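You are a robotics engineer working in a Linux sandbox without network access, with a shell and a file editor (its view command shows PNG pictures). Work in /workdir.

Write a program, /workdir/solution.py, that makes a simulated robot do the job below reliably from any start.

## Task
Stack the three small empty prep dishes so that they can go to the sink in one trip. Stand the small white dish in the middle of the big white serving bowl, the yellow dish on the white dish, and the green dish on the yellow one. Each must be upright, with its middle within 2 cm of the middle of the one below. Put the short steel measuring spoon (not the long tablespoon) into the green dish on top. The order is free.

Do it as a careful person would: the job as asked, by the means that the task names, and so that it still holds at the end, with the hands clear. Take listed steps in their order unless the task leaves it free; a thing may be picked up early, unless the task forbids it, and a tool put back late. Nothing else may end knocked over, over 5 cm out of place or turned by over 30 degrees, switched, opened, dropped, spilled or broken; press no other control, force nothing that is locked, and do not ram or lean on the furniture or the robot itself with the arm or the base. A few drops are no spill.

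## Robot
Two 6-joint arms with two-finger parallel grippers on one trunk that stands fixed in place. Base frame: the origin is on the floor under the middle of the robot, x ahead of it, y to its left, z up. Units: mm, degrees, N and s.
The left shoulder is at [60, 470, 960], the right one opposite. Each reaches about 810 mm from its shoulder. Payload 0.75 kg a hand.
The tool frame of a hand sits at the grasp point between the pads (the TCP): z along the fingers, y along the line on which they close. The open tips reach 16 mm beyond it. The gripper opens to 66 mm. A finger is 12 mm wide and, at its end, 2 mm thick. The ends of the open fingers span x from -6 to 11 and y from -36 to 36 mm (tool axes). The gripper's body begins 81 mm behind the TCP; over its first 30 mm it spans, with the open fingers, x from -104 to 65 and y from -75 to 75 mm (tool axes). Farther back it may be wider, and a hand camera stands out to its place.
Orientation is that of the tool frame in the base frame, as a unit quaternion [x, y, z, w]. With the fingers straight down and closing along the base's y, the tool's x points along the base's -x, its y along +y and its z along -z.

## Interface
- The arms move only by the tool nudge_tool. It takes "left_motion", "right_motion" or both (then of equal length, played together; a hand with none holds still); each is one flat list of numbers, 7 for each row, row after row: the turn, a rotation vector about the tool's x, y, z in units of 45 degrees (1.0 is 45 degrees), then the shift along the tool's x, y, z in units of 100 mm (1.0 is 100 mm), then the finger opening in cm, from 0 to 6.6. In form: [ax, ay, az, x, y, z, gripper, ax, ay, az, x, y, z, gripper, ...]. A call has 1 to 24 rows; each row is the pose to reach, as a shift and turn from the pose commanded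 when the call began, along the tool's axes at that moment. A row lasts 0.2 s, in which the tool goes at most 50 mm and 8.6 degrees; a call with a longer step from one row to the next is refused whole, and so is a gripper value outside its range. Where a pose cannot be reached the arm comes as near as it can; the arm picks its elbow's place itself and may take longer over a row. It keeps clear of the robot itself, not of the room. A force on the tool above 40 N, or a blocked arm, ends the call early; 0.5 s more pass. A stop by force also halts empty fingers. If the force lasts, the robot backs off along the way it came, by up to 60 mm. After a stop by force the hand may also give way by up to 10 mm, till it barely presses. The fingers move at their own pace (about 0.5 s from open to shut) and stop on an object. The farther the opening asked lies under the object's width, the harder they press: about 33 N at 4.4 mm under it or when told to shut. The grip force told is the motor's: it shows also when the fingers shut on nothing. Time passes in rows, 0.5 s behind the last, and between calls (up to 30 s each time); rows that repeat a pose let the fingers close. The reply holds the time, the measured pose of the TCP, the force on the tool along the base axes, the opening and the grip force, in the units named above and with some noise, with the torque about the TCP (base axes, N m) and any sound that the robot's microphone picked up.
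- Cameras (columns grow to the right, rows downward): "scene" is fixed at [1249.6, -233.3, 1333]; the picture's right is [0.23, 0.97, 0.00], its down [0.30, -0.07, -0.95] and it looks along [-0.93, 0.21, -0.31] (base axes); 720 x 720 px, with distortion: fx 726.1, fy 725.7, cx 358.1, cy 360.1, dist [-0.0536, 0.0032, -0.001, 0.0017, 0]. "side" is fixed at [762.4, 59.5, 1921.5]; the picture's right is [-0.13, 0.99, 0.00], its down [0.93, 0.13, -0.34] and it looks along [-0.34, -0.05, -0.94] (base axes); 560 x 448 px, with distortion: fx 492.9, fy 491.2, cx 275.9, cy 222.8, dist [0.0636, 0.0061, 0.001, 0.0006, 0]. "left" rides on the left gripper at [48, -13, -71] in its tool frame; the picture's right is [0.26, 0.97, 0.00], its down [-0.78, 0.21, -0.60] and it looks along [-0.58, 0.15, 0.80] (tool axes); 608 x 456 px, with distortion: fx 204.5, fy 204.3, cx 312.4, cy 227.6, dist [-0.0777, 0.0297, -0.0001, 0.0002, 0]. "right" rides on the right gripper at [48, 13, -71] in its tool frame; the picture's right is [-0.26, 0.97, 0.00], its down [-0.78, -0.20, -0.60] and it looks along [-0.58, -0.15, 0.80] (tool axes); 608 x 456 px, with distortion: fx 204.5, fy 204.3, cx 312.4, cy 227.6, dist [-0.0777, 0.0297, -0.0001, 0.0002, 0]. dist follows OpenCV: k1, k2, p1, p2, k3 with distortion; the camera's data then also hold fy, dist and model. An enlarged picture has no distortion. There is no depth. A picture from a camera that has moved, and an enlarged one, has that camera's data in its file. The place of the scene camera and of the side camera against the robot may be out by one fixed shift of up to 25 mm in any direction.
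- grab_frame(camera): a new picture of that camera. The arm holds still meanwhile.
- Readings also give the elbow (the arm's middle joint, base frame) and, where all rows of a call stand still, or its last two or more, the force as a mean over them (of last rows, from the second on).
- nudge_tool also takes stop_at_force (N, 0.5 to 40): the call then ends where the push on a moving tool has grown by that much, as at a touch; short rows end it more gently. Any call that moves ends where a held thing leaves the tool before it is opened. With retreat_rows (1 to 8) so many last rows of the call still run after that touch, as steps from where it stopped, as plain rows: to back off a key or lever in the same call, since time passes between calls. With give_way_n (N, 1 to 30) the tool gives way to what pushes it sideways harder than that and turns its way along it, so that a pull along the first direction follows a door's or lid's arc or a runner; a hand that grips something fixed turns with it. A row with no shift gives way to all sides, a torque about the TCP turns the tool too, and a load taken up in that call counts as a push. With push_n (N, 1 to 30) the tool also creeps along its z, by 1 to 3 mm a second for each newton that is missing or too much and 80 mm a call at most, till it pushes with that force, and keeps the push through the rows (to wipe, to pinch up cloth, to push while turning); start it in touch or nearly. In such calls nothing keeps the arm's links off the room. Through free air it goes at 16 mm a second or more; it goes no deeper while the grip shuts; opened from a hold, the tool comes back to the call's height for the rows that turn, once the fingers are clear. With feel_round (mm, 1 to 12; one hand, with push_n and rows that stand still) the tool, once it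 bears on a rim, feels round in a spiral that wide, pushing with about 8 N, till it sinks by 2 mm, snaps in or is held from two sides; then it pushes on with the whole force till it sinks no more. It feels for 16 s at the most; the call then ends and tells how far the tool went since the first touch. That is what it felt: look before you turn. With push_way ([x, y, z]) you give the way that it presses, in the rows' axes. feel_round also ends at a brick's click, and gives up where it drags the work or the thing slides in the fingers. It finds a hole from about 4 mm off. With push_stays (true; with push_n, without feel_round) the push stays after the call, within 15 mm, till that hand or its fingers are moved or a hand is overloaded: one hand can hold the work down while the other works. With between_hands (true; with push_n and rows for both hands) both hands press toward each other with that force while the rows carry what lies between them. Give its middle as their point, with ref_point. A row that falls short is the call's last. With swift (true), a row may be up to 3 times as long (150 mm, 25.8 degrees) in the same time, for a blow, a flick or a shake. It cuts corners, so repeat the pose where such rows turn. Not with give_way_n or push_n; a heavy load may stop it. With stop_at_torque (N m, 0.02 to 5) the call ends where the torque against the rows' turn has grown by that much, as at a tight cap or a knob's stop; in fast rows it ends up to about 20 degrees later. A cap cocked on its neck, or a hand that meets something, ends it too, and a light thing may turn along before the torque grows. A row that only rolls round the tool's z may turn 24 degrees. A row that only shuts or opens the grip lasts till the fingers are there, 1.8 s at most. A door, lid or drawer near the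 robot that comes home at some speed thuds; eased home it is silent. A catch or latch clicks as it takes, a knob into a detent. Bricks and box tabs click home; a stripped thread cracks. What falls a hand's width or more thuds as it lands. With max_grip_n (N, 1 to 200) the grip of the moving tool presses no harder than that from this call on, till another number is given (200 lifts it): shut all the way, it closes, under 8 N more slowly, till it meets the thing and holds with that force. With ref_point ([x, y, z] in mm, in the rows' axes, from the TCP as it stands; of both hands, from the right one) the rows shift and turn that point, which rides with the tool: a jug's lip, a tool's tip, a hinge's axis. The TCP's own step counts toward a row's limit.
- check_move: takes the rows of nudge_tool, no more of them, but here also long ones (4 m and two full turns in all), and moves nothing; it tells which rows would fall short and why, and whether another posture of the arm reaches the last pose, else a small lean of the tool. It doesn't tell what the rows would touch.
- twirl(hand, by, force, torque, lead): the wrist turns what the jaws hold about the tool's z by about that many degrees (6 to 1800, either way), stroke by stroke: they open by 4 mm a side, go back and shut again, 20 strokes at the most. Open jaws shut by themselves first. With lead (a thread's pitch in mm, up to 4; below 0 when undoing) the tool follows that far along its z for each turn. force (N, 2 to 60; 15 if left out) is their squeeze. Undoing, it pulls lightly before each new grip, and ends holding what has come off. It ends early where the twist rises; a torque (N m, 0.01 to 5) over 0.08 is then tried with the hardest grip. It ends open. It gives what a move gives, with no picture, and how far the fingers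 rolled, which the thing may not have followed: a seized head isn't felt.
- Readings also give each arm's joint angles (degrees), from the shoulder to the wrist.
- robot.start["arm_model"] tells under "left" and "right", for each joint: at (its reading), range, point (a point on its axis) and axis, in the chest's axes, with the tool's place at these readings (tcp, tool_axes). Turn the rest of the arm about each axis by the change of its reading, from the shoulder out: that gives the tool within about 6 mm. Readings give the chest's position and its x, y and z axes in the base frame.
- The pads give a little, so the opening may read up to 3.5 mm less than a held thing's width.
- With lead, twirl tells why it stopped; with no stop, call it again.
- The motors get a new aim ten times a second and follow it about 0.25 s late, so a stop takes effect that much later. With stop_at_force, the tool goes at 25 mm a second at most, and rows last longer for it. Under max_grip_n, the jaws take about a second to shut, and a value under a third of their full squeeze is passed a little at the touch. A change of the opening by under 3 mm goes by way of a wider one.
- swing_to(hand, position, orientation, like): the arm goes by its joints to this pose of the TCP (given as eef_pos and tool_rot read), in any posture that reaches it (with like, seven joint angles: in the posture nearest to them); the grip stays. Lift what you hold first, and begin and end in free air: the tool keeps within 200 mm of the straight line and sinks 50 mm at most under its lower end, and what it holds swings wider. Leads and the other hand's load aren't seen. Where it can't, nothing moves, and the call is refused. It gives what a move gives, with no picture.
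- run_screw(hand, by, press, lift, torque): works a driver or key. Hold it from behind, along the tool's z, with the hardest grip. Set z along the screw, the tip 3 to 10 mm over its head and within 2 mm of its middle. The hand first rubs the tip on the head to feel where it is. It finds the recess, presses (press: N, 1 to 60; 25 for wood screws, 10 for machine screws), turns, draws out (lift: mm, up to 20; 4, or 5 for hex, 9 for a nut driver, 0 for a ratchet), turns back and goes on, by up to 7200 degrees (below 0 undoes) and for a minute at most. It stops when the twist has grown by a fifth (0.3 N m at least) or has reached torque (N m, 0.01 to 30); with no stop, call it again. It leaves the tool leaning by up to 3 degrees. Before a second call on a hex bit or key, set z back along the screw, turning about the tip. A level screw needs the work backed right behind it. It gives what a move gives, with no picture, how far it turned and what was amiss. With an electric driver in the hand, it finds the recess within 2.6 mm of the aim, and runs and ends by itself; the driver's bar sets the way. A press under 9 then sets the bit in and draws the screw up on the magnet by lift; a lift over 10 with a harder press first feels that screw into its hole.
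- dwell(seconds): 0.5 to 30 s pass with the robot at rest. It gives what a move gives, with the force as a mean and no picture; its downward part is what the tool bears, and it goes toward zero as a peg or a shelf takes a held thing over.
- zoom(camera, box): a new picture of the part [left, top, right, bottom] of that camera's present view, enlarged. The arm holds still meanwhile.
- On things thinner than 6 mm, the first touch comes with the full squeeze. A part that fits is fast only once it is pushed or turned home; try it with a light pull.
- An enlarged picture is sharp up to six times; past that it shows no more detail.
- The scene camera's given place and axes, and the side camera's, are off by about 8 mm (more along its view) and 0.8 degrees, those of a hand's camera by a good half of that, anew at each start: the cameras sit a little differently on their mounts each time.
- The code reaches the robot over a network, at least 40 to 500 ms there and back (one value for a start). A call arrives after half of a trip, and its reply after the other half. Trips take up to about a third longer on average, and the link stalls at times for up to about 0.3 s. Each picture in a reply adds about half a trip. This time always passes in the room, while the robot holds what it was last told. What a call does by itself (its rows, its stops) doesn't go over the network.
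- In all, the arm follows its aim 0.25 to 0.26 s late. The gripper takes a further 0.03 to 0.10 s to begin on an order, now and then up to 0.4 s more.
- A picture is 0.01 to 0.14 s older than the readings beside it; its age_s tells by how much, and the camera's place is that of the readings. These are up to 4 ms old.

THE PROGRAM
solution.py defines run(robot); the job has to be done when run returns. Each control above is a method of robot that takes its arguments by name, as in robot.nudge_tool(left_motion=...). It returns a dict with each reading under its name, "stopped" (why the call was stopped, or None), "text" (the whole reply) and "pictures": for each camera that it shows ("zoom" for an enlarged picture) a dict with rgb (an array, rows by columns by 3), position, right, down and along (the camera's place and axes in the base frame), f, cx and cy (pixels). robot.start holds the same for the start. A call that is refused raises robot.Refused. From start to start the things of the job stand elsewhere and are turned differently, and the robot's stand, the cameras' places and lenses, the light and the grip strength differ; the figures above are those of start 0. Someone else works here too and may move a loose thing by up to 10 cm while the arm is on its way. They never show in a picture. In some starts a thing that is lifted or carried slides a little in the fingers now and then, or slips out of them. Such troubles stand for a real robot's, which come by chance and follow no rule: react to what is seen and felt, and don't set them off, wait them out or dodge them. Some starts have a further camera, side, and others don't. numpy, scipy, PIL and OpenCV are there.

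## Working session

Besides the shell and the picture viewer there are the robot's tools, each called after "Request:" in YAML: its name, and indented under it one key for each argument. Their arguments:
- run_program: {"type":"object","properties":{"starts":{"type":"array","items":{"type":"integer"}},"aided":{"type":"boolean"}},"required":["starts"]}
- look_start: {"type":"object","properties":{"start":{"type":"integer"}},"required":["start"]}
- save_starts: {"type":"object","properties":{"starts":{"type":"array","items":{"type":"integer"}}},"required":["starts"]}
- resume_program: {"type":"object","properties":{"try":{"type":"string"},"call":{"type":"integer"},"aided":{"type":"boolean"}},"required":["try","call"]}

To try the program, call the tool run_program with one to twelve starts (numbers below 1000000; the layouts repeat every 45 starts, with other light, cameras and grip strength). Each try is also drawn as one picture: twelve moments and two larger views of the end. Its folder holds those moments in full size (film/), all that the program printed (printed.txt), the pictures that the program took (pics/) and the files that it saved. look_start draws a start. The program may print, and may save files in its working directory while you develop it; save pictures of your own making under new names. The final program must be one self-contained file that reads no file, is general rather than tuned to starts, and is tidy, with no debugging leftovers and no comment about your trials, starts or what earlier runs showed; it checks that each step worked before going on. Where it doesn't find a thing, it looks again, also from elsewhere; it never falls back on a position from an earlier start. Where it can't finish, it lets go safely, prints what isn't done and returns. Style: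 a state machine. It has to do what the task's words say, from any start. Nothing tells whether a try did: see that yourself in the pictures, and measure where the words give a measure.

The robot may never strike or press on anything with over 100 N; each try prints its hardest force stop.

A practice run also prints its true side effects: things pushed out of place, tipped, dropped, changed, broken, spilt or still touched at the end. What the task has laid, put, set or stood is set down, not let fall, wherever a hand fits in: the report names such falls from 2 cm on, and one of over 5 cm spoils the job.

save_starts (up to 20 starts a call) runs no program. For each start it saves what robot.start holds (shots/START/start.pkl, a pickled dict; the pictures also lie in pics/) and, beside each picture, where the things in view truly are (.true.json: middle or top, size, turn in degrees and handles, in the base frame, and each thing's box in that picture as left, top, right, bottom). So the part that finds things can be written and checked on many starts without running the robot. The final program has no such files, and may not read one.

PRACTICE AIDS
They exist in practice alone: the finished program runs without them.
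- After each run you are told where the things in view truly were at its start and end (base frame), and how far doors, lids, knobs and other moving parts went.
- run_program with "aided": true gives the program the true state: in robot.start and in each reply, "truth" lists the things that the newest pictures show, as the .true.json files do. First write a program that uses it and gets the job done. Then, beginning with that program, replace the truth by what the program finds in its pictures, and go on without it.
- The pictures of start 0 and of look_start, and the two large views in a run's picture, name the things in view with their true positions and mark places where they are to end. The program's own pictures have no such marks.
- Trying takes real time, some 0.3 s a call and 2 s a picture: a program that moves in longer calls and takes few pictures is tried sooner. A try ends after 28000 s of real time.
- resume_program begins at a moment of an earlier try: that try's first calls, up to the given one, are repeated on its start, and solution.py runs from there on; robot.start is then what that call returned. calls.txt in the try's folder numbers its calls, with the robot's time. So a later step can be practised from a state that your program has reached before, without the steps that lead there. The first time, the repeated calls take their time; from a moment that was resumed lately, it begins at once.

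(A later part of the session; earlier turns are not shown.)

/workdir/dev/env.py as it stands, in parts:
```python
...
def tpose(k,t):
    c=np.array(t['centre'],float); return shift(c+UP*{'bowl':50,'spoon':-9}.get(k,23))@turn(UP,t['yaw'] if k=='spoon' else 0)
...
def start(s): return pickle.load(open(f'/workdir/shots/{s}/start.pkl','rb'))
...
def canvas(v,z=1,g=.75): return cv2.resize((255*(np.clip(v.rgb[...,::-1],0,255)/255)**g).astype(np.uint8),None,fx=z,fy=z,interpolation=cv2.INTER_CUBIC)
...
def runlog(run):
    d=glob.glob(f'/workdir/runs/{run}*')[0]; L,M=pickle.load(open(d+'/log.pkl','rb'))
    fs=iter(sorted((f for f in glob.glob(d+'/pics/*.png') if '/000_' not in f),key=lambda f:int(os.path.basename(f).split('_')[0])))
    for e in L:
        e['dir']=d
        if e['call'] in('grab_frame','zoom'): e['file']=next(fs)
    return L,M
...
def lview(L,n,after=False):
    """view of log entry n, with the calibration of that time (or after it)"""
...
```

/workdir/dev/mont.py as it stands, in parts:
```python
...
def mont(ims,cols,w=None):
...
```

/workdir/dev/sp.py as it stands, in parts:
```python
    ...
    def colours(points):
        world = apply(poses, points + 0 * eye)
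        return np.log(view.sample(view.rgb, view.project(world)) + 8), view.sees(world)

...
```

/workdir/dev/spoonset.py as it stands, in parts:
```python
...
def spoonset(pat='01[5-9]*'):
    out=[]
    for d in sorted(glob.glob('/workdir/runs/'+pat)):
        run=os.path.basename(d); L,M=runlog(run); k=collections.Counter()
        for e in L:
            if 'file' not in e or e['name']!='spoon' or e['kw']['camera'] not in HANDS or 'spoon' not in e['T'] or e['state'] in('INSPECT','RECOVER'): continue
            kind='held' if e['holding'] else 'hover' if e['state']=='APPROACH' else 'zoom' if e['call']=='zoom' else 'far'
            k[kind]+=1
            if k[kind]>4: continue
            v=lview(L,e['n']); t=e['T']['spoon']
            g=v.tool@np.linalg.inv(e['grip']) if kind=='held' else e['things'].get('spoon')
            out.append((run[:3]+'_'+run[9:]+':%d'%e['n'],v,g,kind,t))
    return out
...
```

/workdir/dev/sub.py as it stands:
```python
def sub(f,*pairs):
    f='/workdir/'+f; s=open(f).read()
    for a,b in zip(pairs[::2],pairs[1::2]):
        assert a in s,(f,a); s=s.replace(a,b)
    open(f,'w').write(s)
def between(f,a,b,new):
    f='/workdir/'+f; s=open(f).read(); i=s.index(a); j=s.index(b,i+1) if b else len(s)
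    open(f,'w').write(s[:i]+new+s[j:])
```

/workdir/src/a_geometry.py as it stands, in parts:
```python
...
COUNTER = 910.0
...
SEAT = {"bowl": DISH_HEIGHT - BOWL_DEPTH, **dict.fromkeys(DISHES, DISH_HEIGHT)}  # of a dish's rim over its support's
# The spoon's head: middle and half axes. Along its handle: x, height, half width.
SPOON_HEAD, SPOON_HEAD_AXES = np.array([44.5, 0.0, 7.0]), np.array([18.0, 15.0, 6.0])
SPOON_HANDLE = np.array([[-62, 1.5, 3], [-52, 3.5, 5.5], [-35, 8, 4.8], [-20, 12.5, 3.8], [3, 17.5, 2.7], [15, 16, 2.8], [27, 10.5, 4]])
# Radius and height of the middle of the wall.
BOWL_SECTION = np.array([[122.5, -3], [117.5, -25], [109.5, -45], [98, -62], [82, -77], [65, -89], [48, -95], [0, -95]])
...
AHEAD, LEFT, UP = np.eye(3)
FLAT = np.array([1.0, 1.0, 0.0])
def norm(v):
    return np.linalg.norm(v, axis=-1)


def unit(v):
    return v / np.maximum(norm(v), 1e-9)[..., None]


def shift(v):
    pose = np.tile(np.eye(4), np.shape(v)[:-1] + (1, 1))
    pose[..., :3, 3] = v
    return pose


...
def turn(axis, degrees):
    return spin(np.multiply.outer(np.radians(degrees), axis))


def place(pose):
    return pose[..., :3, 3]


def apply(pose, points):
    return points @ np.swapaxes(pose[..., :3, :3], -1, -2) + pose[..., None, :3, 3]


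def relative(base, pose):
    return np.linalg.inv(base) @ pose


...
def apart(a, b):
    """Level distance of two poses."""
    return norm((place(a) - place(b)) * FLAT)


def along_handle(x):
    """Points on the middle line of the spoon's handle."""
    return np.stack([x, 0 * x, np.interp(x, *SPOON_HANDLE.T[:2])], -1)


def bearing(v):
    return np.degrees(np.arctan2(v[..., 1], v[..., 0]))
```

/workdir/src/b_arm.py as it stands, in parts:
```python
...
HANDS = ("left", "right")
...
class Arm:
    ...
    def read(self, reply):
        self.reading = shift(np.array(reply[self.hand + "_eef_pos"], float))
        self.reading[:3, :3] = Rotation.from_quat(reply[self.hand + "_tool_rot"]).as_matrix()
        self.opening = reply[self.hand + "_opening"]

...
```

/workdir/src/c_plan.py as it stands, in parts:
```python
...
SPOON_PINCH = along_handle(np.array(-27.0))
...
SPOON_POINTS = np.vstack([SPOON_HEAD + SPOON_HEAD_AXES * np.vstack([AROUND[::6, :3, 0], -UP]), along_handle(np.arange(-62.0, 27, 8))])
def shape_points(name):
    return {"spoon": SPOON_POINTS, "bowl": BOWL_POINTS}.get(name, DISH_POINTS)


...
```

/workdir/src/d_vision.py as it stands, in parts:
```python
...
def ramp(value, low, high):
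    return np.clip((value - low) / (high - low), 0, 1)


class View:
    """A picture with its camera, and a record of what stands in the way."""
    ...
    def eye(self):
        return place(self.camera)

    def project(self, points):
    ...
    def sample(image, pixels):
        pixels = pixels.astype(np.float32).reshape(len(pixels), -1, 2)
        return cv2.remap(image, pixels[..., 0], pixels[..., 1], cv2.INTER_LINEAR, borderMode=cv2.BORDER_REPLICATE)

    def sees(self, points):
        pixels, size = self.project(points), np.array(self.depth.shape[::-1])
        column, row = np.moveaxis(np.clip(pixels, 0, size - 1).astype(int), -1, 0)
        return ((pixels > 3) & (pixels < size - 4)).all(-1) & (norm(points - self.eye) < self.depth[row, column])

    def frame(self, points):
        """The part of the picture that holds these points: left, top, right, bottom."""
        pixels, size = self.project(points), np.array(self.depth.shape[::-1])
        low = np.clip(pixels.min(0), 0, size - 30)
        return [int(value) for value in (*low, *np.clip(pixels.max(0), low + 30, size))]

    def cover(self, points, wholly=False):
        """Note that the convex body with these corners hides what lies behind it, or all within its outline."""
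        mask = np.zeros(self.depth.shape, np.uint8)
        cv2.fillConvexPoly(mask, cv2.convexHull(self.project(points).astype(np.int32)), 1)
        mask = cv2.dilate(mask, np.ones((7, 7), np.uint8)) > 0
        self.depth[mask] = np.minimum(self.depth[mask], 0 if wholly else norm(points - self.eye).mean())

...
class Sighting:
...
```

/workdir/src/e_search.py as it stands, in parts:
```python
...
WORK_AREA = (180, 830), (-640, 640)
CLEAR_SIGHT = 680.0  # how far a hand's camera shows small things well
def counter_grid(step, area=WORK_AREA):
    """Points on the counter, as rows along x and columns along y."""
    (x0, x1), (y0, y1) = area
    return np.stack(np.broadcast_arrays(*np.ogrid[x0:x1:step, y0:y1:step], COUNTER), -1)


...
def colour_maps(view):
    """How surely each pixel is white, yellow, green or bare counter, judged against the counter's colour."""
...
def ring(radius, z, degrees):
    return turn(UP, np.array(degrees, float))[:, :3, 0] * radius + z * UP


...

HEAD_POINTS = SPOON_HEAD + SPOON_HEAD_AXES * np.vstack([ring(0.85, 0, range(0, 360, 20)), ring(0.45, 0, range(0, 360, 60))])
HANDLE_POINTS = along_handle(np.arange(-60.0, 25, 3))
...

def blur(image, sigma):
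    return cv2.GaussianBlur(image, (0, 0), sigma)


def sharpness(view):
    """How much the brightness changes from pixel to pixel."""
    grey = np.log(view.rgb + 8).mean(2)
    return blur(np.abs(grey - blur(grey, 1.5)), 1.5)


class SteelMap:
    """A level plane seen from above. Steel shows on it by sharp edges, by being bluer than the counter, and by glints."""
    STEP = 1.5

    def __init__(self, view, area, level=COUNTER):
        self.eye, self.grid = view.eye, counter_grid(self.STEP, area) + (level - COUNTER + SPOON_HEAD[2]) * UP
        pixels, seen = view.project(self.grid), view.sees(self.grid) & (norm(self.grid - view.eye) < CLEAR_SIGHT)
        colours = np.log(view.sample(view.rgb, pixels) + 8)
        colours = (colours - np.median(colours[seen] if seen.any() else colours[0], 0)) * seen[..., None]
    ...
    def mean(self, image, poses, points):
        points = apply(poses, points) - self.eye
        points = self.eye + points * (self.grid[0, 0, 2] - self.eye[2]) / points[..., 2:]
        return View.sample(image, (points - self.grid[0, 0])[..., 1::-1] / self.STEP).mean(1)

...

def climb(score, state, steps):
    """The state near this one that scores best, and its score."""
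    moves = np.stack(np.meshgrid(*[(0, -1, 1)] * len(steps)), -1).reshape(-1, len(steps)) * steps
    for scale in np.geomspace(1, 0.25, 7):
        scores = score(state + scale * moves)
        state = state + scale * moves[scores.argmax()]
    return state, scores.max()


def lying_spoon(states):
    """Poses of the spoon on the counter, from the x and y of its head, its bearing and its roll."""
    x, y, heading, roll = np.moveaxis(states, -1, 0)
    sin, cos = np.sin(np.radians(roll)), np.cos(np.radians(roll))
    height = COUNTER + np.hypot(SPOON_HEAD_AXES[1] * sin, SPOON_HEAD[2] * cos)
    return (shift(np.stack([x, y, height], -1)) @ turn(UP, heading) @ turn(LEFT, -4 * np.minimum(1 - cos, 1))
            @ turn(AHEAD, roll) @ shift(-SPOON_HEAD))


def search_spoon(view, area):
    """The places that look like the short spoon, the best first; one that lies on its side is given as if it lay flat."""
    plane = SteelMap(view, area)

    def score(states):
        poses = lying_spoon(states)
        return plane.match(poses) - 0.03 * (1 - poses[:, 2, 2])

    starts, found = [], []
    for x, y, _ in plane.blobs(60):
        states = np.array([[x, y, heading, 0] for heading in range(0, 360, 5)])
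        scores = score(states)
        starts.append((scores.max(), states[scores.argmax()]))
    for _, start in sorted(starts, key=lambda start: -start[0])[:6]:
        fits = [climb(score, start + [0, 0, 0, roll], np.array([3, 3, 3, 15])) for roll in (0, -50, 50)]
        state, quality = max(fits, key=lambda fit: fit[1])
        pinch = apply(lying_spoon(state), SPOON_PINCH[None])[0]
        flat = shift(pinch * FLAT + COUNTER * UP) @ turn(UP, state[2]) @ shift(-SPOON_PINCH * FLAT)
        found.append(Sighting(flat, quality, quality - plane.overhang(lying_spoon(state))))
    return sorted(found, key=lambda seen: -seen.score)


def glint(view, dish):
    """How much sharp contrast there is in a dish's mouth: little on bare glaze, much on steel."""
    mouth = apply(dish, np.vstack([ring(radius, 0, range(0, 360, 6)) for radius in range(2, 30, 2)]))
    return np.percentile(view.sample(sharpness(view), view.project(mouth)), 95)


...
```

View /tmp/a.png

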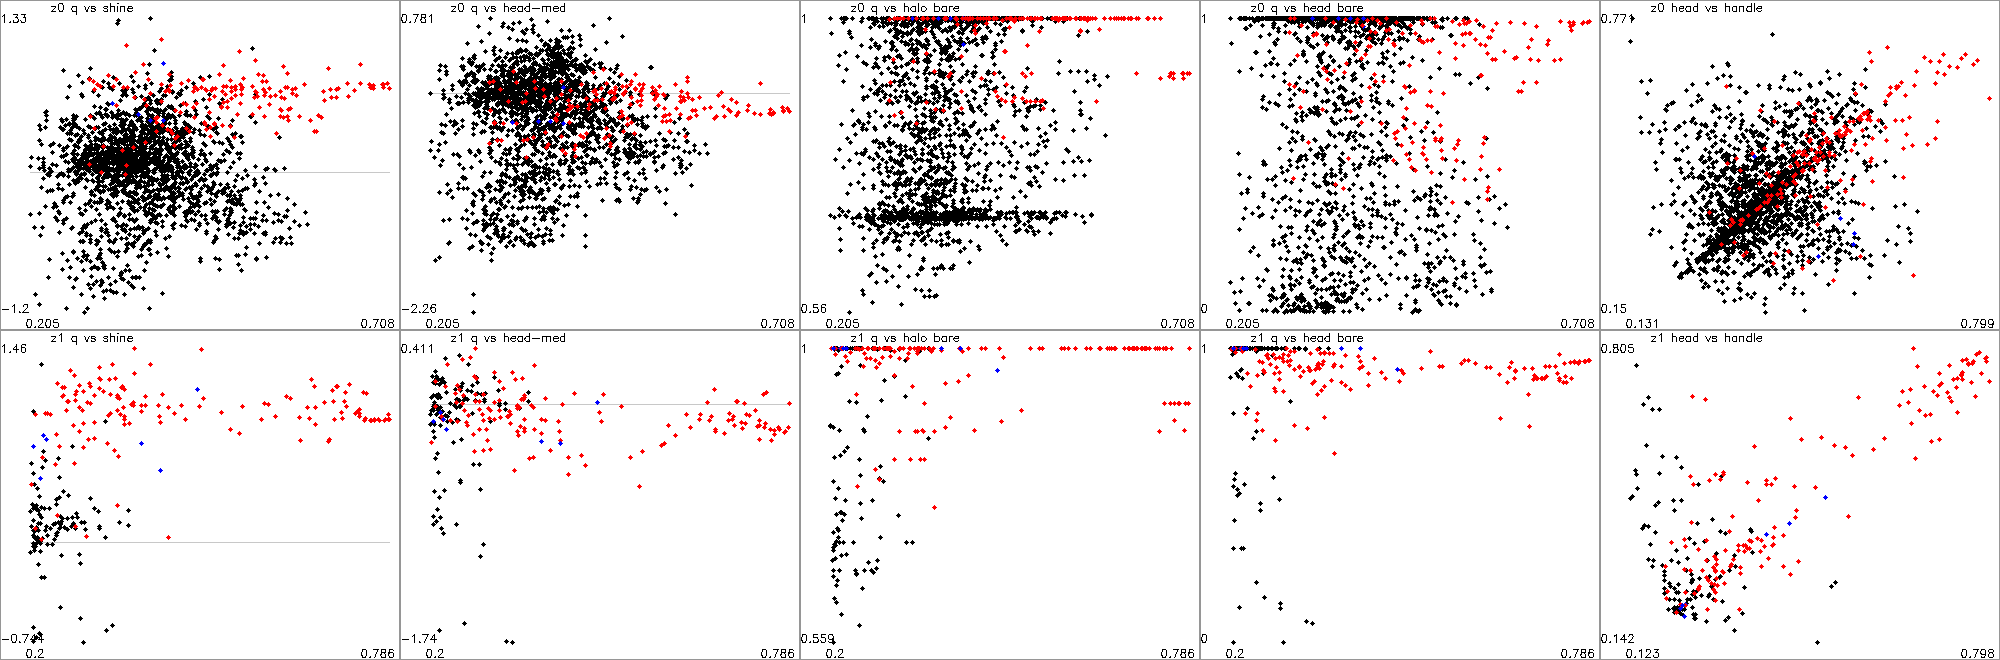

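```bash
cd /workdir && export OMP_NUM_THREADS=1 && cp -r src src_ctx6 && cat > /tmp/ed.py <<'E'
exec(open('/workdir/dev/sub.py').read())
between('src/a_geometry.py',"# The spoon's head: middle","# Radius and height of the middle",'''SPOON_HEAD, SPOON_HEAD_AXES = np.array([44.5, 0.0, 7.0]), np.array([18.0, 15.0, 6.0])  # middle and half axes
# The spoon's cross-sections are half ellipses: x, height of the top, half width, depth.
SPOON_SECTIONS = np.array([
    [-62, 1, 0.3, 1.5], [-60.5, 1.3, 2, 1.5], [-58, 2.5, 4.4, 1.5], [-48, 4.5, 5.5, 1.5], [-25, 11, 4, 1.5],
    [0, 17, 2.7, 1.5], [15, 14.5, 2.6, 1.5], [27, 8.7, 3.9, 1.5], [28.4, 9, 7.1, 2.4], [31, 9, 11, 3.9],
    [35, 9, 13.8, 5], [39.5, 9, 15.2, 5.7], [44.5, 9, 15.3, 6], [49.5, 9, 14.2, 5.8], [54, 9, 12.1, 5.2],
    [58, 9, 9.4, 4.2], [61, 9, 6.1, 2.8], [62.8, 9, 2.7, 1.2], [63.2, 9, 0.3, 0.3]])
''')
sub('src/a_geometry.py','*SPOON_HANDLE.T[:2]','*SPOON_SECTIONS.T[:2]')
between('src/e_search.py','HEAD_POINTS = ','def blur(','''STATIONS = np.r_[SPOON_SECTIONS[:3, 0], -54:27:4, SPOON_SECTIONS[8:, 0]]
ON_HEAD = np.r_[STATIONS, STATIONS[::-1]] > 27
HEAD_POINTS = SPOON_HEAD + np.vstack([ring(radius, 0, range(0, 360, 180 // radius)) for radius in (2, 5, 9)])
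BESIDE_HANDLE = np.vstack([along_handle(np.arange(-60.0, 20, 10)) + side * LEFT for side in (-13, 13)])
HALO_POINTS = np.vstack([SPOON_HEAD + ring(25, 0, range(-135, 136, 30)), BESIDE_HANDLE])


''')
between('src/e_search.py','class SteelMap:','def glint(','''def climb(score, state, steps):
    """The state near this one that scores best, and its score; what has no step stays as it is."""
    moves = np.array(list(product(*[(0, -step, step) if step else (0,) for step in steps])))
    for scale in np.geomspace(1, 0.25, 7):
        scores = score(state + scale * moves)
        state = state + scale * moves[scores.argmax()]
    return state, scores.max()


def spoon_outline(poses, eye):
    """The outline of the spoon in each of these poses, as seen from eye."""
    height, *axes = (np.interp(STATIONS, SPOON_SECTIONS[:, 0], column) for column in SPOON_SECTIONS.T[1:])
    middles, axes = np.c_[STATIONS, 0 * height, height], np.c_[0 * height, *axes]
    across = unit(np.cross(place(relative(poses, shift(eye))) - 10 * UP, AHEAD))[:, None]
    left, right = (middles + axes * unit(axes * np.minimum(side * across, [0, 1, -1e-6])) for side in (1, -1))
    return apply(poses, np.concatenate([left, right[:, ::-1]], 1))


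def lying_spoon(states):
    """Poses of the spoon on the counter, from the place of its head, its bearing and its roll."""
    heading, roll = states[..., 3], states[..., 4]
    sin, cos = np.sin(np.radians(roll)), np.cos(np.radians(roll))
    height = np.hypot(SPOON_HEAD_AXES[1] * sin, SPOON_HEAD[2] * cos)
    return (shift(states[..., :3] + height[..., None] * UP) @ turn(UP, heading) @ turn(LEFT, -4 * np.minimum(1 - cos, 1))
            @ turn(AHEAD, roll) @ shift(-SPOON_HEAD))


class SpoonFinder:
    """Steel mirrors what is round it, so only the run of its edges and its glints tell the spoon."""

    def __init__(self, view):
        self.view, self.bare, colours = view, colour_maps(view)["bare"], np.log(view.rgb + 8)
        self.blue = colours[..., 2].copy()
        channels = np.dstack([colours.mean(2), 1.5 * (self.blue - colours[..., 0])])
        slope = (cv2.Sobel(channels, -1, 1, 0) + 1j * cv2.Sobel(channels, -1, 0, 1)) / 8
        # The way of an edge as a complex number of twice its angle, alike for a rise and a fall.
        grain = -(slope ** 2).sum(2) / ((np.abs(slope) ** 2).sum(2) + 0.03 ** 2) * (view.depth > CLEAR_SIGHT)
        self.fine = np.dstack([grain.real, grain.imag]).astype(np.float32)
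        self.coarse = blur(self.fine, 2.0)

    def at(self, image, points):
        return self.view.sample(image, self.view.project(points))

    def trace(self, grain, curves):
        """The way of the picture's edges along each curve, and that of the curve itself, mirrored."""
        pixels = self.view.project(curves)
        inside = ((pixels > 2) & (pixels < np.array(grain.shape[1::-1]) - 3)).all(-1)
        return self.view.sample(grain, pixels) @ [1, 1j] * inside, (unit(np.gradient(pixels, axis=1)) @ [1, -1j]) ** 2

    @staticmethod
    def closure(edges, ways):
        """How well the edges follow a loop; streaks that all run one way count for nothing."""
        return (edges * (ways - ways.mean(1, keepdims=True))).real.mean(1)

    def match(self, poses, grain):
        """How well head and handle both lie on edges, with no more of them beside the handle."""
        edges, ways = self.trace(grain, spoon_outline(poses, self.view.eye))
        beside = (self.at(grain, apply(poses, BESIDE_HANDLE)) @ [1, 1j]).mean(1) * ways[:, ~ON_HEAD].mean(1)
        handle = (edges * ways).real[:, ~ON_HEAD].mean(1) - 0.7 * np.maximum(beside.real, 0)
        head = self.closure(edges[:, ON_HEAD], ways[:, ON_HEAD])
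        return (head + handle) / 2 - np.abs(head - handle) / 4

    def likeness(self, pose):
        """How much a head in this pose glints, and how bare the counter is round the spoon."""
        head, halo = apply(pose, HEAD_POINTS), apply(pose, HALO_POINTS)
        shine = self.at(self.blue, head).max() - np.median(self.at(self.blue, halo))
        return (0.5 + 0.5 * ramp(shine, 0.1, 0.45)) * ramp(self.at(self.bare, halo).mean(), 0.3, 0.7)

    def heads(self, area):
        """Places where the head may be, with the spoon's roll: small rings for a flat one, glints for one on its side."""
        grid = counter_grid(3, area) + SPOON_HEAD[2] * UP
        seen = self.view.sees(grid) & (norm(grid - self.view.eye) < CLEAR_SIGHT)
        bare = ramp(blur(np.where(seen, self.at(self.bare, grid), 0.7), 7), 0.3, 0.7) * seen
        rings, sharp = np.zeros(seen.shape), self.at(sharpness(self.view), grid) * seen
        for row in np.flatnonzero(seen.any(1)):
            rings[row] = self.closure(*self.trace(self.coarse, grid[row, :, None] + ring(16, 2, range(0, 360, 18))))
        for signs, count, rolls in ((rings * bare, 10, [0]), ((blur(sharp, 1.5) - blur(sharp, 6)) * bare ** 2, 5, [-90, 90])):
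            peaks = (signs == cv2.dilate(signs, np.ones((7, 7)))) & (signs > 0)
            yield from product(grid[peaks][np.argsort(-signs[peaks])][:count], rolls)

    def search(self, area):
        """What looks like the spoon on the counter, the best first; one that has rolled is given as if it lay flat."""
        def rough(states):
            return self.match(lying_spoon(states), self.coarse)

        def exact(states):
            return self.match(lying_spoon(states), self.fine) - ((states[:, 2] - COUNTER) / 50) ** 2

        starts, found = [], []
        for (x, y, _), roll in self.heads(area):
            states = np.array([[x, y, COUNTER, heading, roll] for heading in range(0, 360, 4)])
            state, score = climb(rough, states[rough(states).argmax()], [3, 3, 0, 3, 0])
            starts.append((score * self.likeness(lying_spoon(state)), state))
        for _, state in sorted(starts, key=lambda start: -start[0])[:5]:
            state, quality = climb(exact, climb(rough, state, [2, 2, 3, 2, 15 * (state[4] != 0)])[0], [1, 1, 2, 1, 5])
            pinch = apply(lying_spoon(state), SPOON_PINCH[None])[0]
            flat = shift(pinch * FLAT + COUNTER * UP) @ turn(UP, state[3]) @ shift(-SPOON_PINCH * FLAT)
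            found.append(Sighting(flat, quality, quality * self.likeness(lying_spoon(state))))
        return sorted(found, key=lambda seen: -seen.score)


''')
E
python /tmp/ed.py; python -c "import numpy,sys;print(numpy.__version__,sys.version)"
cat > dev/sedge.py <<'E'
exec(open('/workdir/dev/env.py').read())
import collections
def load(kinds):
    out=[]
    for t,d,g,k,tr in pickle.load(open('/tmp/spoonset.pkl','rb')):
        if k in kinds:
            v=View.__new__(View); v.__dict__=d; out.append((t,v,g,k,tr))
    return out
def crop(im,v,P,z=1,size=400):
    l,tp,r,b=v.frame(apply(P,np.vstack([HALO_POINTS,SPOON_POINTS])))
    c=np.array([(l+r)//2,(tp+b)//2])*z; h=(max(r-l,b-tp)//2+8)*z; B=400*z
    return cv2.resize(cv2.copyMakeBorder(im,B,B,B,B,0)[c[1]+B-h:c[1]+B+h,c[0]+B-h:c[0]+B+h],(size,size),interpolation=cv2.INTER_AREA)
def drawspoon(v,P,z=3,size=400,col=(255,0,0),P2=None):
    im=canvas(v,z)
    for Q,c in((P2,(0,0,255)),(P,col)):
        if Q is not None:
            for u in v.project(spoon_outline(Q[None],v.eye)[0]): cv2.circle(im,tuple(np.round((u+.5)*z-.5).astype(int)),2,c,-1)
    return crop(im,v,P,z,size)
def allviews(pat='01[5-7]*',states=('SURVEY','LOCATE','INSPECT'),calls=('grab_frame',),name=None):
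    for d in sorted(glob.glob('/workdir/runs/'+pat)):
        run=os.path.basename(d); L,M=runlog(run); T0=next(e['T']['spoon'] for e in L if 'spoon' in e['T'])
        for e in L:
            if 'file' in e and e['kw']['camera'] in HANDS and e['state'] in states and e['call'] in calls and e['n']<210 and name in(None,e['name']):
                v=lview(L,e['n'],True); t=e['T'].get('spoon',T0)
                for k,p in e['things'].items():
                    if k!='spoon' and not e['holding']: v.cover(apply(p,1.08*shape_points(k)),wholly=True)
                yield run[:3]+'_'+run[9:]+':%d'%e['n'],v,t,e
E
cat > dev/tsearch.py <<'E'
exec(open('/workdir/dev/sedge.py').read())
def go(k):
    R=[]; t0=time.time()
    for tag,v,t,e in allviews(calls=(k,)) if k!='hover' else allviews(states=('APPROACH',),name='spoon'):
        P=tpose('spoon',t); vis=v.sees(apply(P,SPOON_POINTS)).mean()*(t['centre'][2]<935); d=norm(v.eye-place(P))
        c=e['things'].get('spoon',P) if k=='hover' else None
        out=[(s.score,s.pose) for s in SpoonFinder(v).search(WORK_AREA if c is None else tuple((m-130,m+130) for m in place(c)[:2]))]
        ok=[apart(p,P)<15+d/30 and p[:3,0]@P[:3,0]>.95 for q,p in out]
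        R.append(dict(tag=tag,vis=vis+.4*(k=='hover'),d=d,tilt=t['tilt'],out=out,ok=ok,P=P,eye=v.eye))
    pickle.dump(R,open('/tmp/R_%s.pkl'%k,'wb')); print(k,len(R),time.time()-t0)
def rep(k):
    R=pickle.load(open('/tmp/R_%s.pkl'%k,'rb')); V=[r for r in R if r['vis']>.95 and r['d']<660]
    print(k,len(R),len(V)); Q=lambda r:max([q for (q,p),o in zip(r['out'],r['ok']) if o],default=0)
    for lo,hi in((0,350),(350,500),(500,660)):
        W=[r for r in V if lo<=r['d']<hi]
        if W: print(lo,len(W),'first',sum(r['ok'][:1]==[True] for r in W),'top3',sum(any(r['ok'][:3]) for r in W),'any',sum(any(r['ok']) for r in W),'q',100*np.percentile([Q(r) for r in W],[0,10,25,50,90]))
    print('low',' '.join('%s/%d/%d/%.2f%s'%(r['tag'],r['d'],r['tilt'],Q(r),'' if r['ok'][:1]==[True] else '!') for r in sorted(V,key=Q)[:12]))
    Fp=sorted([(round(q,2),r['tag'],place(p)[:2].astype(int).tolist(),int(norm(place(p)-r['eye']))) for r in R for (q,p),o in zip(r['out'],r['ok']) if apart(p,r['P'])>60],reverse=True)
    print('false',[(float(a),b,c,d) for a,b,c,d in Fp[:6]])
for k in sys.argv[1:]: go(k); rep(k)
E
(python dev/tsearch.py grab_frame > /tmp/o1 2>&1 & python dev/tsearch.py zoom hover; wait; cat /tmp/o1)
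```

```text
2.3.5 3.13.15 (main, Aug  5 2026, 12:25:43) [GCC 15.3.0]
zoom 128 72.05228447914124
zoom 128 63
0 42 first 42 top3 42 any 42 q [22.7 47.4 64.3 72.6 78. ]
350 16 first 15 top3 16 any 16 q [46.7 56.8 60.8 70.1 76.5]
500 5 first 5 top3 5 any 5 q [34.7 42.9 55.2 64.4 70.7]
low 017_158:184/266/90/0.23 017_158:161/258/90/0.27 016_108:3/500/0/0.35 017_158:173/266/90/0.39 017_158:195/266/90/0.43 016_112:4/422/0/0.47! 017_158:206/266/90/0.47 016_116:162/332/0/0.48 017_135:3/492/0/0.54 017_137:3/506/0/0.55 017_122:131/277/0/0.59 017_122:3/463/0/0.60
false [(0.35, '017_154:167', [742, 394], 616), (0.34, '017_154:167', [745, 392], 619), (0.33, '017_154:204', [762, 404], 678), (0.29, '016_122:189', [624, 206], 564), (0.28, '017_154:205', [692, 368], 619), (0.28, '017_154:140', [257, 283], 391)]
hover 84 38.709699392318726
hover 84 82
0 82 first 82 top3 82 any 82 q [25.2 39.3 64.4 72.4 76.2]
low 016_97:150/127/0/0.25 016_97:148/160/0/0.30 016_116:142/128/0/0.33 017_158:188/168/90/0.35 017_158:166/168/90/0.35 017_158:190/132/90/0.38 017_158:201/134/90/0.38 017_158:179/134/90/0.39 017_158:168/134/90/0.39 017_158:199/167/90/0.40 017_158:177/167/90/0.41 016_116:123/162/0/0.44
false [(0.38, '015_96:120', [271, -140], 285), (0.36, '017_141:203', [262, -331], 243), (0.35, '017_140:151', [269, -250], 221), (0.29, '017_146:155', [396, -147], 176), (0.29, '017_141:201', [283, -362], 253), (0.29, '015_112:164', [276, -422], 237)]
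grab_frame 399 261.3401908874512
grab_frame 399 114
0 45 first 45 top3 45 any 45 q [36.6 39.3 52.5 58.9 68.2]
350 26 first 21 top3 24 any 25 q [ 0.  35.  42.7 48.2 59.2]
500 43 first 35 top3 40 any 40 q [ 0.  25.8 35.5 46.1 56.1]
low 015_91:52/532/0/0.00! 017_136:36/548/0/0.00! 017_154:96/536/0/0.00! 017_154:103/442/0/0.00! 017_154:208/447/0/0.22! 017_135:64/617/0/0.24 017_154:144/528/0/0.25 017_135:8/611/0/0.28 015_112:63/572/0/0.30 017_154:192/527/0/0.32 017_154:2/528/0/0.32! 015_108:2/499/0/0.33
false [(0.49, '017_154:123', [632, -459], 618), (0.49, '017_136:2', [258, -259], 398), (0.47, '017_135:136', [372, -620], 542), (0.46, '017_136:176', [636, 353], 583), (0.46, '017_136:176', [602, 280], 556), (0.45, '017_154:103', [580, -443], 488)]
```

```bash
cd /workdir && export OMP_NUM_THREADS=1 && cat > /tmp/f.py <<'E'
exec(open('/workdir/dev/sedge.py').read())
ims=[]
for k,tags in(('hover',['016_97:150','016_97:148','016_116:142','017_158:166']),('zoom',['017_158:184','017_158:161','016_108:3','016_112:4']),('grab_frame',['017_154:103','017_154:208','017_154:96','017_136:2'])):
    R={r['tag']:r for r in pickle.load(open('/tmp/R_%s.pkl'%k,'rb'))}
    for tag in tags:
        r=R[tag]; run,n=tag.split(':'); L,M=runlog(run[:4]+'start'+run[4:]); v=lview(L,int(n),True)
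        q,p=r['out'][0]
        ims.append(lab(drawspoon(v,r['P'],col=(0,0,255),P2=None) if apart(p,r['P'])>60 else drawspoon(v,p),'%s %.2f %d'%(tag,q,apart(p,r['P']))))
cv2.imwrite('/tmp/a.png',mont(ims,4))
E
python /tmp/f.py
```

```text
(no output)
```

View /tmp/a.png

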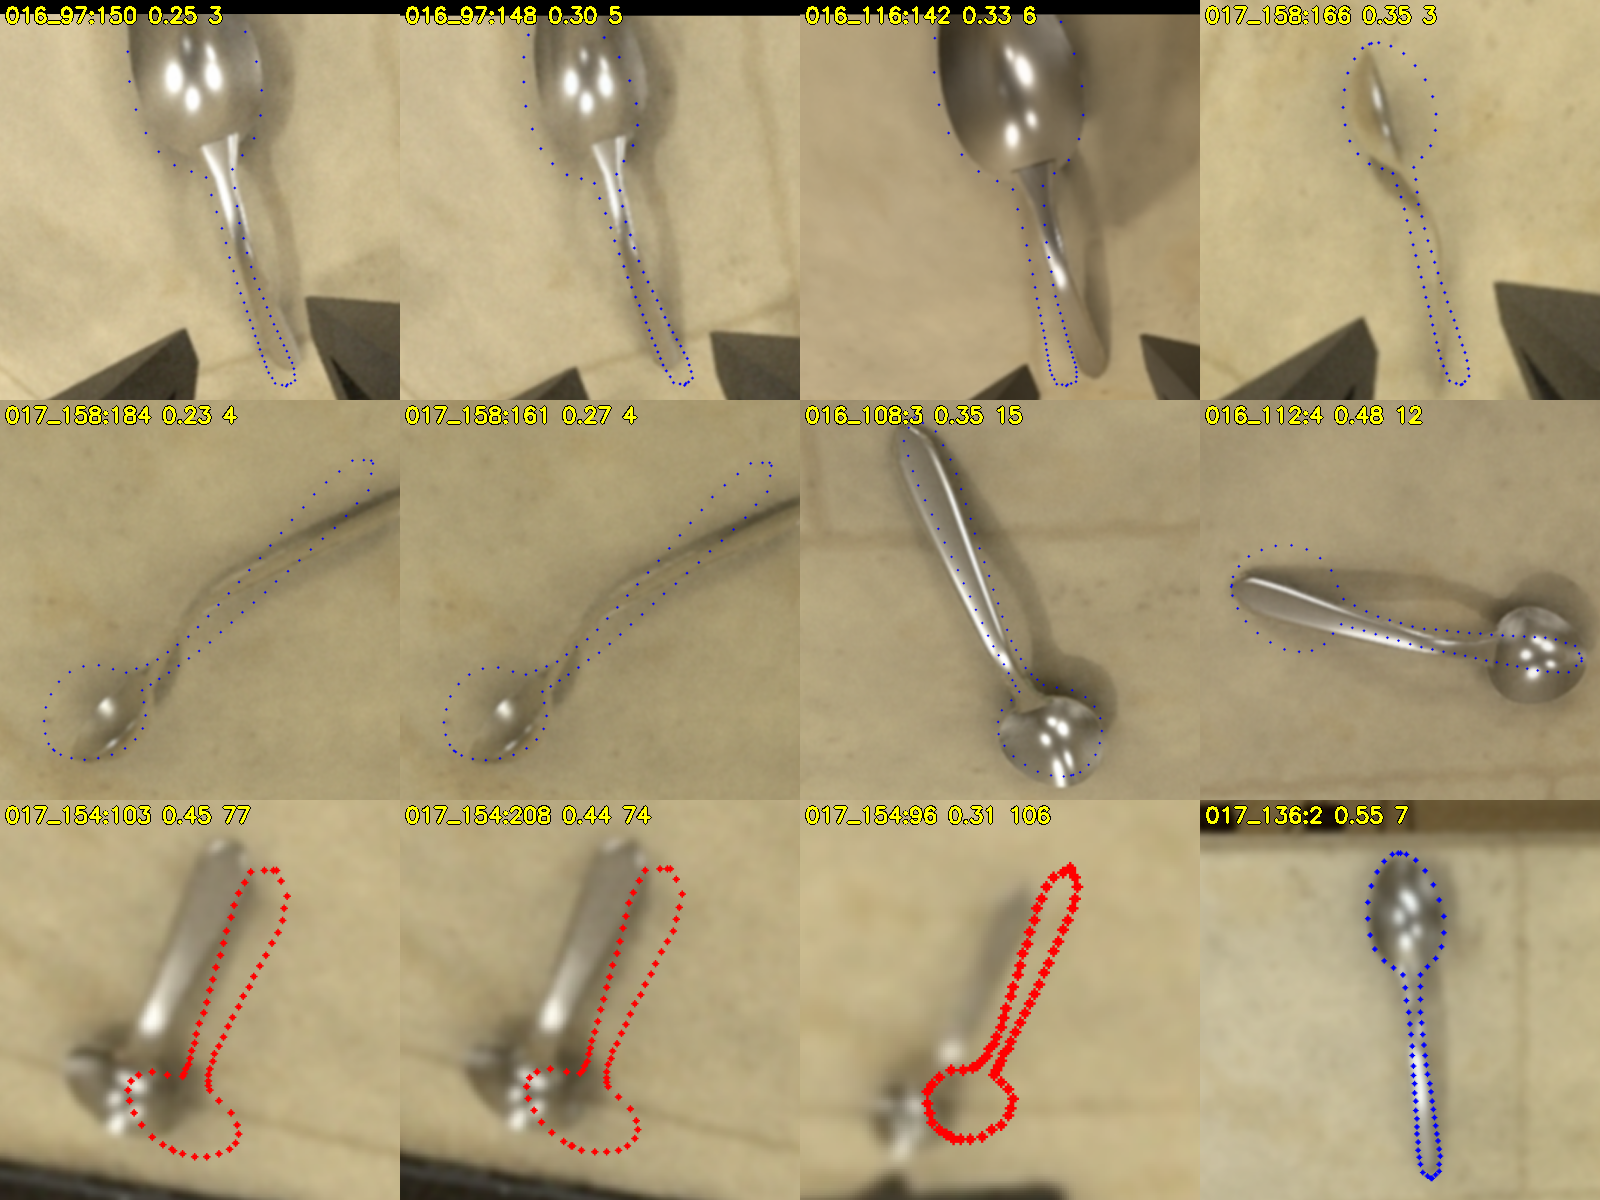

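```bash
cd /workdir && export OMP_NUM_THREADS=1 && cat > /tmp/ed.py <<'E'
exec(open('/workdir/dev/sub.py').read())
between('src/e_search.py','def lying_spoon(','class SpoonFinder','''def lying_spoon(states, eye):
    """Poses of the spoon on the counter, from its head's x and y, per cent more distance from eye, bearing and roll."""
    x, y, farther, heading, roll = np.moveaxis(states, -1, 0)
    sin, cos = np.sin(np.radians(roll)), np.cos(np.radians(roll))
    head = np.stack([x, y, COUNTER + np.hypot(SPOON_HEAD_AXES[1] * sin, SPOON_HEAD[2] * cos)], -1)
    return (shift(head + (head - eye) * farther[..., None] / 100) @ turn(UP, heading)
            @ turn(LEFT, -4 * np.minimum(1 - cos, 1)) @ turn(AHEAD, roll) @ shift(-SPOON_HEAD))


''')
between('src/e_search.py','    def search(self, area):','def glint(','''    def rough(self, states):
        return self.match(lying_spoon(states, self.view.eye), self.coarse) - np.abs(states[:, 4]) / 3000

    def exact(self, states):
        return self.match(lying_spoon(states, self.view.eye), self.fine) - np.abs(states[:, 4]) / 3000 - (states[:, 2] / 50) ** 2

    def refine(self, state):
        """The best fit near this state; a spoon that has rolled over is given as if it lay flat."""
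        starts = [climb(self.rough, state + [0, 0, farther, 0, 0], [2, 2, 2, 2, 15 * bool(state[4])])[0] for farther in (-6, 0, 6)]
        state, quality = max((climb(self.exact, start, [1, 1, 1.5, 1, 5 * bool(state[4])]) for start in starts), key=lambda fit: fit[1])
        pose = lying_spoon(state, self.view.eye)
        flat = shift(apply(pose, SPOON_PINCH[None])[0] * FLAT + COUNTER * UP) @ turn(UP, state[3]) @ shift(-SPOON_PINCH * FLAT)
        return Sighting(flat, quality, quality * self.likeness(pose))

    def search(self, area):
        """What looks like the spoon on this part of the counter, the best first."""
        starts = []
        for (x, y, _), roll in self.heads(area):
            states = np.array([[x, y, 0, heading, roll] for heading in range(0, 360, 4)])
            state, score = climb(self.rough, states[self.rough(states).argmax()], [3, 3, 3, 3, 0])
            starts.append((score * self.likeness(lying_spoon(state, self.view.eye)), state))
        best = sorted(starts, key=lambda start: -start[0])[:4]
        return sorted((self.refine(state) for _, state in best), key=lambda seen: -seen.score)

    def track(self, guess):
        """Measure the spoon near its guessed pose."""
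        x, y, _ = apply(guess, SPOON_HEAD[None])[0]
        states = np.mgrid[-18:19:2, -18:19:2, :1, -12:13:3, :1].reshape(5, -1).T + [x, y, 0, bearing(guess[:3, 0]), 0]
        rolled = (states + [0, 0, 0, 0, roll] for roll in (0, -90, 90))
        return max((self.refine(states[self.rough(states).argmax()]) for states in rolled), key=lambda seen: seen.score)


''')
sub('src/e_search.py','''        self.coarse = blur(self.fine, 2.0)
''','''        self.coarse = blur(self.fine, max(1.3 * view.focal[0] / distance, 1.0))
''','def __init__(self, view):\n        self.view, self.bare','def __init__(self, view, distance):\n        self.view, self.bare')
sub('dev/tsearch.py',"out=[(s.score,s.pose) for s in SpoonFinder(v).search(WORK_AREA if c is None else tuple((m-130,m+130) for m in place(c)[:2]))]",
"ax=v.camera[:3,2]; D=450 if k=='grab_frame' else norm(v.eye-place(c)) if k=='hover' else min((v.eye[2]-910)/max(-ax[2],.1),700); F=SpoonFinder(v,D)\n        out=[(s.score,s.pose) for s in (F.search(WORK_AREA) if c is None else [F.track(c)])]")
E
python /tmp/ed.py; (python dev/tsearch.py grab_frame > /tmp/o1 2>&1 & python dev/tsearch.py zoom hover; wait; cat /tmp/o1)
```

```text
zoom 128 117.93366241455078
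zoom 128 63
0 42 first 42 top3 42 any 42 q [20.3 40.6 58.6 72.6 77.6]
350 16 first 15 top3 16 any 16 q [44.3 49.1 58.9 66.9 74.3]
500 5 first 4 top3 5 any 5 q [45.4 53.1 64.7 70.7 72.8]
low 017_158:206/266/90/0.20 017_158:173/266/90/0.21 017_158:184/266/90/0.22 017_158:161/258/90/0.23 016_122:133/278/0/0.40 017_122:112/277/0/0.42 017_158:195/266/90/0.43 016_112:4/422/0/0.44! 016_116:162/332/0/0.45 017_137:3/506/0/0.45! 017_135:3/492/0/0.48 015_112:4/422/0/0.50
false [(0.34, '017_154:167', [741, 391], 616), (0.28, '017_154:128', [768, 282], 577), (0.27, '017_136:168', [656, 603], 629), (0.26, '017_154:167', [728, 392], 606), (0.26, '016_122:189', [630, 197], 572), (0.24, '017_154:204', [729, 366], 646)]
hover 84 53.80974721908569
hover 84 82
0 82 first 82 top3 82 any 82 q [31.3 36.5 64.3 71.6 75.9]
low 016_97:150/127/0/0.31 017_158:179/134/90/0.33 017_158:201/134/90/0.33 017_158:190/132/90/0.34 017_158:168/134/90/0.34 016_97:148/160/0/0.35 017_158:177/167/90/0.36 017_158:188/168/90/0.36 017_158:199/167/90/0.36 017_158:166/168/90/0.37 016_116:125/129/0/0.43 016_116:142/128/0/0.43
false [(0.16, '017_136:160', [248, 342], 144), (0.14, '017_136:158', [251, 341], 176)]
grab_frame 399 390.9974145889282
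grab_frame 399 114
0 45 first 43 top3 45 any 45 q [20.7 36.9 52.4 61.3 68. ]
350 26 first 24 top3 25 any 25 q [ 0.  39.  45.2 50.9 59.8]
500 43 first 30 top3 35 any 35 q [ 0.   0.  26.5 42.9 53.1]
low 015_91:26/532/0/0.00! 015_91:52/532/0/0.00! 015_91:80/540/0/0.00! 016_116:2/527/0/0.00! 016_97:139/545/0/0.00! 017_136:8/527/0/0.00! 017_154:2/528/0/0.00! 017_154:96/536/0/0.00! 017_154:208/447/0/0.00! 017_158:183/266/90/0.21! 017_154:144/528/0/0.24! 017_135:64/617/0/0.25
false [(0.5, '017_135:140', [704, 354], 623), (0.5, '015_97:11', [779, 407], 418), (0.48, '016_112:105', [725, 426], 404), (0.47, '017_135:136', [369, -611], 536), (0.47, '015_91:6', [597, 270], 537), (0.46, '017_154:123', [629, -458], 615)]
```

```bash
cd /workdir && export OMP_NUM_THREADS=1 && cat > /tmp/f.py <<'E'
exec(open('/workdir/dev/sedge.py').read())
ims=[]
for k,tags in(('zoom',['016_122:133','017_158:206','016_112:4','017_137:3','016_116:162','017_135:3']),('hover',['016_97:150','017_158:179']),('grab_frame',['015_91:26','016_116:2','017_136:8','017_154:208'])):
    R={r['tag']:r for r in pickle.load(open('/tmp/R_%s.pkl'%k,'rb'))}
    for tag in tags:
        r=R[tag]; run,n=tag.split(':'); L,M=runlog(run[:4]+'start'+run[4:]); v=lview(L,int(n),True); P=r['P']
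        F=SpoonFinder(v,r['d']); x,y,_=apply(P,SPOON_HEAD[None])[0]; best=(0,None); rng=np.random.default_rng(0)
        for roll in ((0,) if r['tilt']<45 else (-90,90)):
            st=rng.normal(size=(12000,5))*[12,12,5,6,10*bool(roll)]+[x,y,0,bearing(P[:3,0]),roll]; s=np.concatenate([F.exact(a) for a in np.array_split(st,6)])
            for i in np.argsort(-s)[:12]:
                a,q=climb(F.exact,climb(F.exact,st[i],[1.5,1.5,2,1.5,6*bool(roll)])[0],[1,1,1.5,1,4*bool(roll)])
                if q>best[0]: best=q,a
        q,a=best; p=lying_spoon(a,v.eye); g=r['out'][0][1]
        print(tag,'opt %.2f'%q,'rough there %.2f'%F.rough(a[None])[0],'like %.2f'%F.likeness(p),a-[x,y,0,bearing(P[:3,0]),0],'got',[(round(float(q),2),int(apart(g,p)),int(bearing(g[:3,0])-a[3])%360) for q,g in r['out']],'head rank',[(i,int(norm(h[:2]-a[:2])),ro) for i,(h,ro) in enumerate(F.heads(WORK_AREA)) if norm(h[:2]-a[:2])<12])
        ims.append(lab(drawspoon(v,p,P2=g if apart(g,p)<60 else None),tag))
cv2.imwrite('/tmp/a.png',mont(ims,4))
E
python /tmp/f.py
```

```text
016_122:133 opt 0.64 rough there 0.38 like 1.00 [1.4 2.7 0.7 0.1 0. ] got [(0.4, 10, 357), (0.26, 13, 12), (0.26, 4, 353), (0.13, 81, 269)] head rank [(0, 1, 0), (12, 1, -90), (13, 1, 90)]
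017_158:206 opt 0.47 rough there 0.24 like 1.00 [-4.1  6.1  3.8  3.6 83.8] got [(0.2, 15, 0), (0.12, 36, 20), (0.11, 93, 137), (0.1, 15, 192)] head rank [(0, 8, 0), (10, 11, -90), (11, 11, 90)]
016_112:4 opt 0.74 rough there 0.47 like 1.00 [-6.2  9.2 -0.3  1.   0. ] got [(0.45, 1, 179), (0.44, 6, 1), (0.38, 15, 170), (0.25, 5, 190)] head rank [(0, 6, 0), (12, 3, -90), (13, 3, 90)]
017_137:3 opt 0.70 rough there 0.40 like 1.00 [ -1.  -10.6   0.6  -5.7   0. ] got [(0.5, 32, 0), (0.45, 2, 6), (0.21, 15, 0), (0.17, 30, 18)] head rank [(0, 10, 0)]
016_116:162 opt 0.49 rough there 0.34 like 1.00 [13.4  2.7  1.2  0.3  0. ] got [(0.45, 2, 2), (0.39, 6, 186), (0.35, 5, 355), (0.28, 18, 195)] head rank [(0, 6, 0), (14, 1, -90), (15, 1, 90)]
017_135:3 opt 0.66 rough there 0.38 like 1.00 [-0.   2.1  0.5  0.5  0. ] got [(0.48, 14, 358), (0.33, 13, 356), (0.17, 17, 13), (0.12, 8, 169)] head rank [(0, 10, 0), (16, 3, -90), (17, 3, 90)]
016_97:150 opt 0.31 rough there 0.20 like 1.00 [-1.1  0.8  4.1  1.4  0. ] got [(0.31, 0, 0)] head rank []
017_158:179 opt 0.36 rough there 0.20 like 1.00 [ -0.5   3.8   3.5   3.7 108.4] got [(0.33, 10, 0)] head rank []
015_91:26 opt 0.44 rough there 0.35 like 1.00 [-12.6  -4.    2.6  -0.8   0. ] got [(0.35, 79, 237), (0.32, 3, 204), (0.27, 75, 216), (0.19, 491, 208)] head rank [(1, 3, 0), (12, 3, -90), (13, 3, 90)]
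016_116:2 opt 0.62 rough there 0.48 like 1.00 [-25.4  18.4  -6.4  -2.7   0. ] got [(0.62, 0, 0), (0.28, 22, 337), (0.24, 121, 64), (0.24, 119, 155)] head rank [(0, 4, 0), (10, 6, -90), (11, 6, 90)]
017_136:8 opt 0.39 rough there 0.30 like 1.00 [-13.1 -12.5   2.8  -2.1   0. ] got [(0.35, 10, 204), (0.33, 76, 219), (0.28, 2, 204), (0.26, 428, 204)] head rank [(3, 2, 0), (12, 5, -90), (13, 5, 90)]
017_154:208 opt 0.45 rough there 0.33 like 1.00 [ -4.  -15.4  -5.   -3.    0. ] got [(0.43, 82, 119), (0.37, 120, 162), (0.32, 188, 139), (0.31, 259, 268)] head rank [(14, 0, -90), (15, 0, 90)]
```

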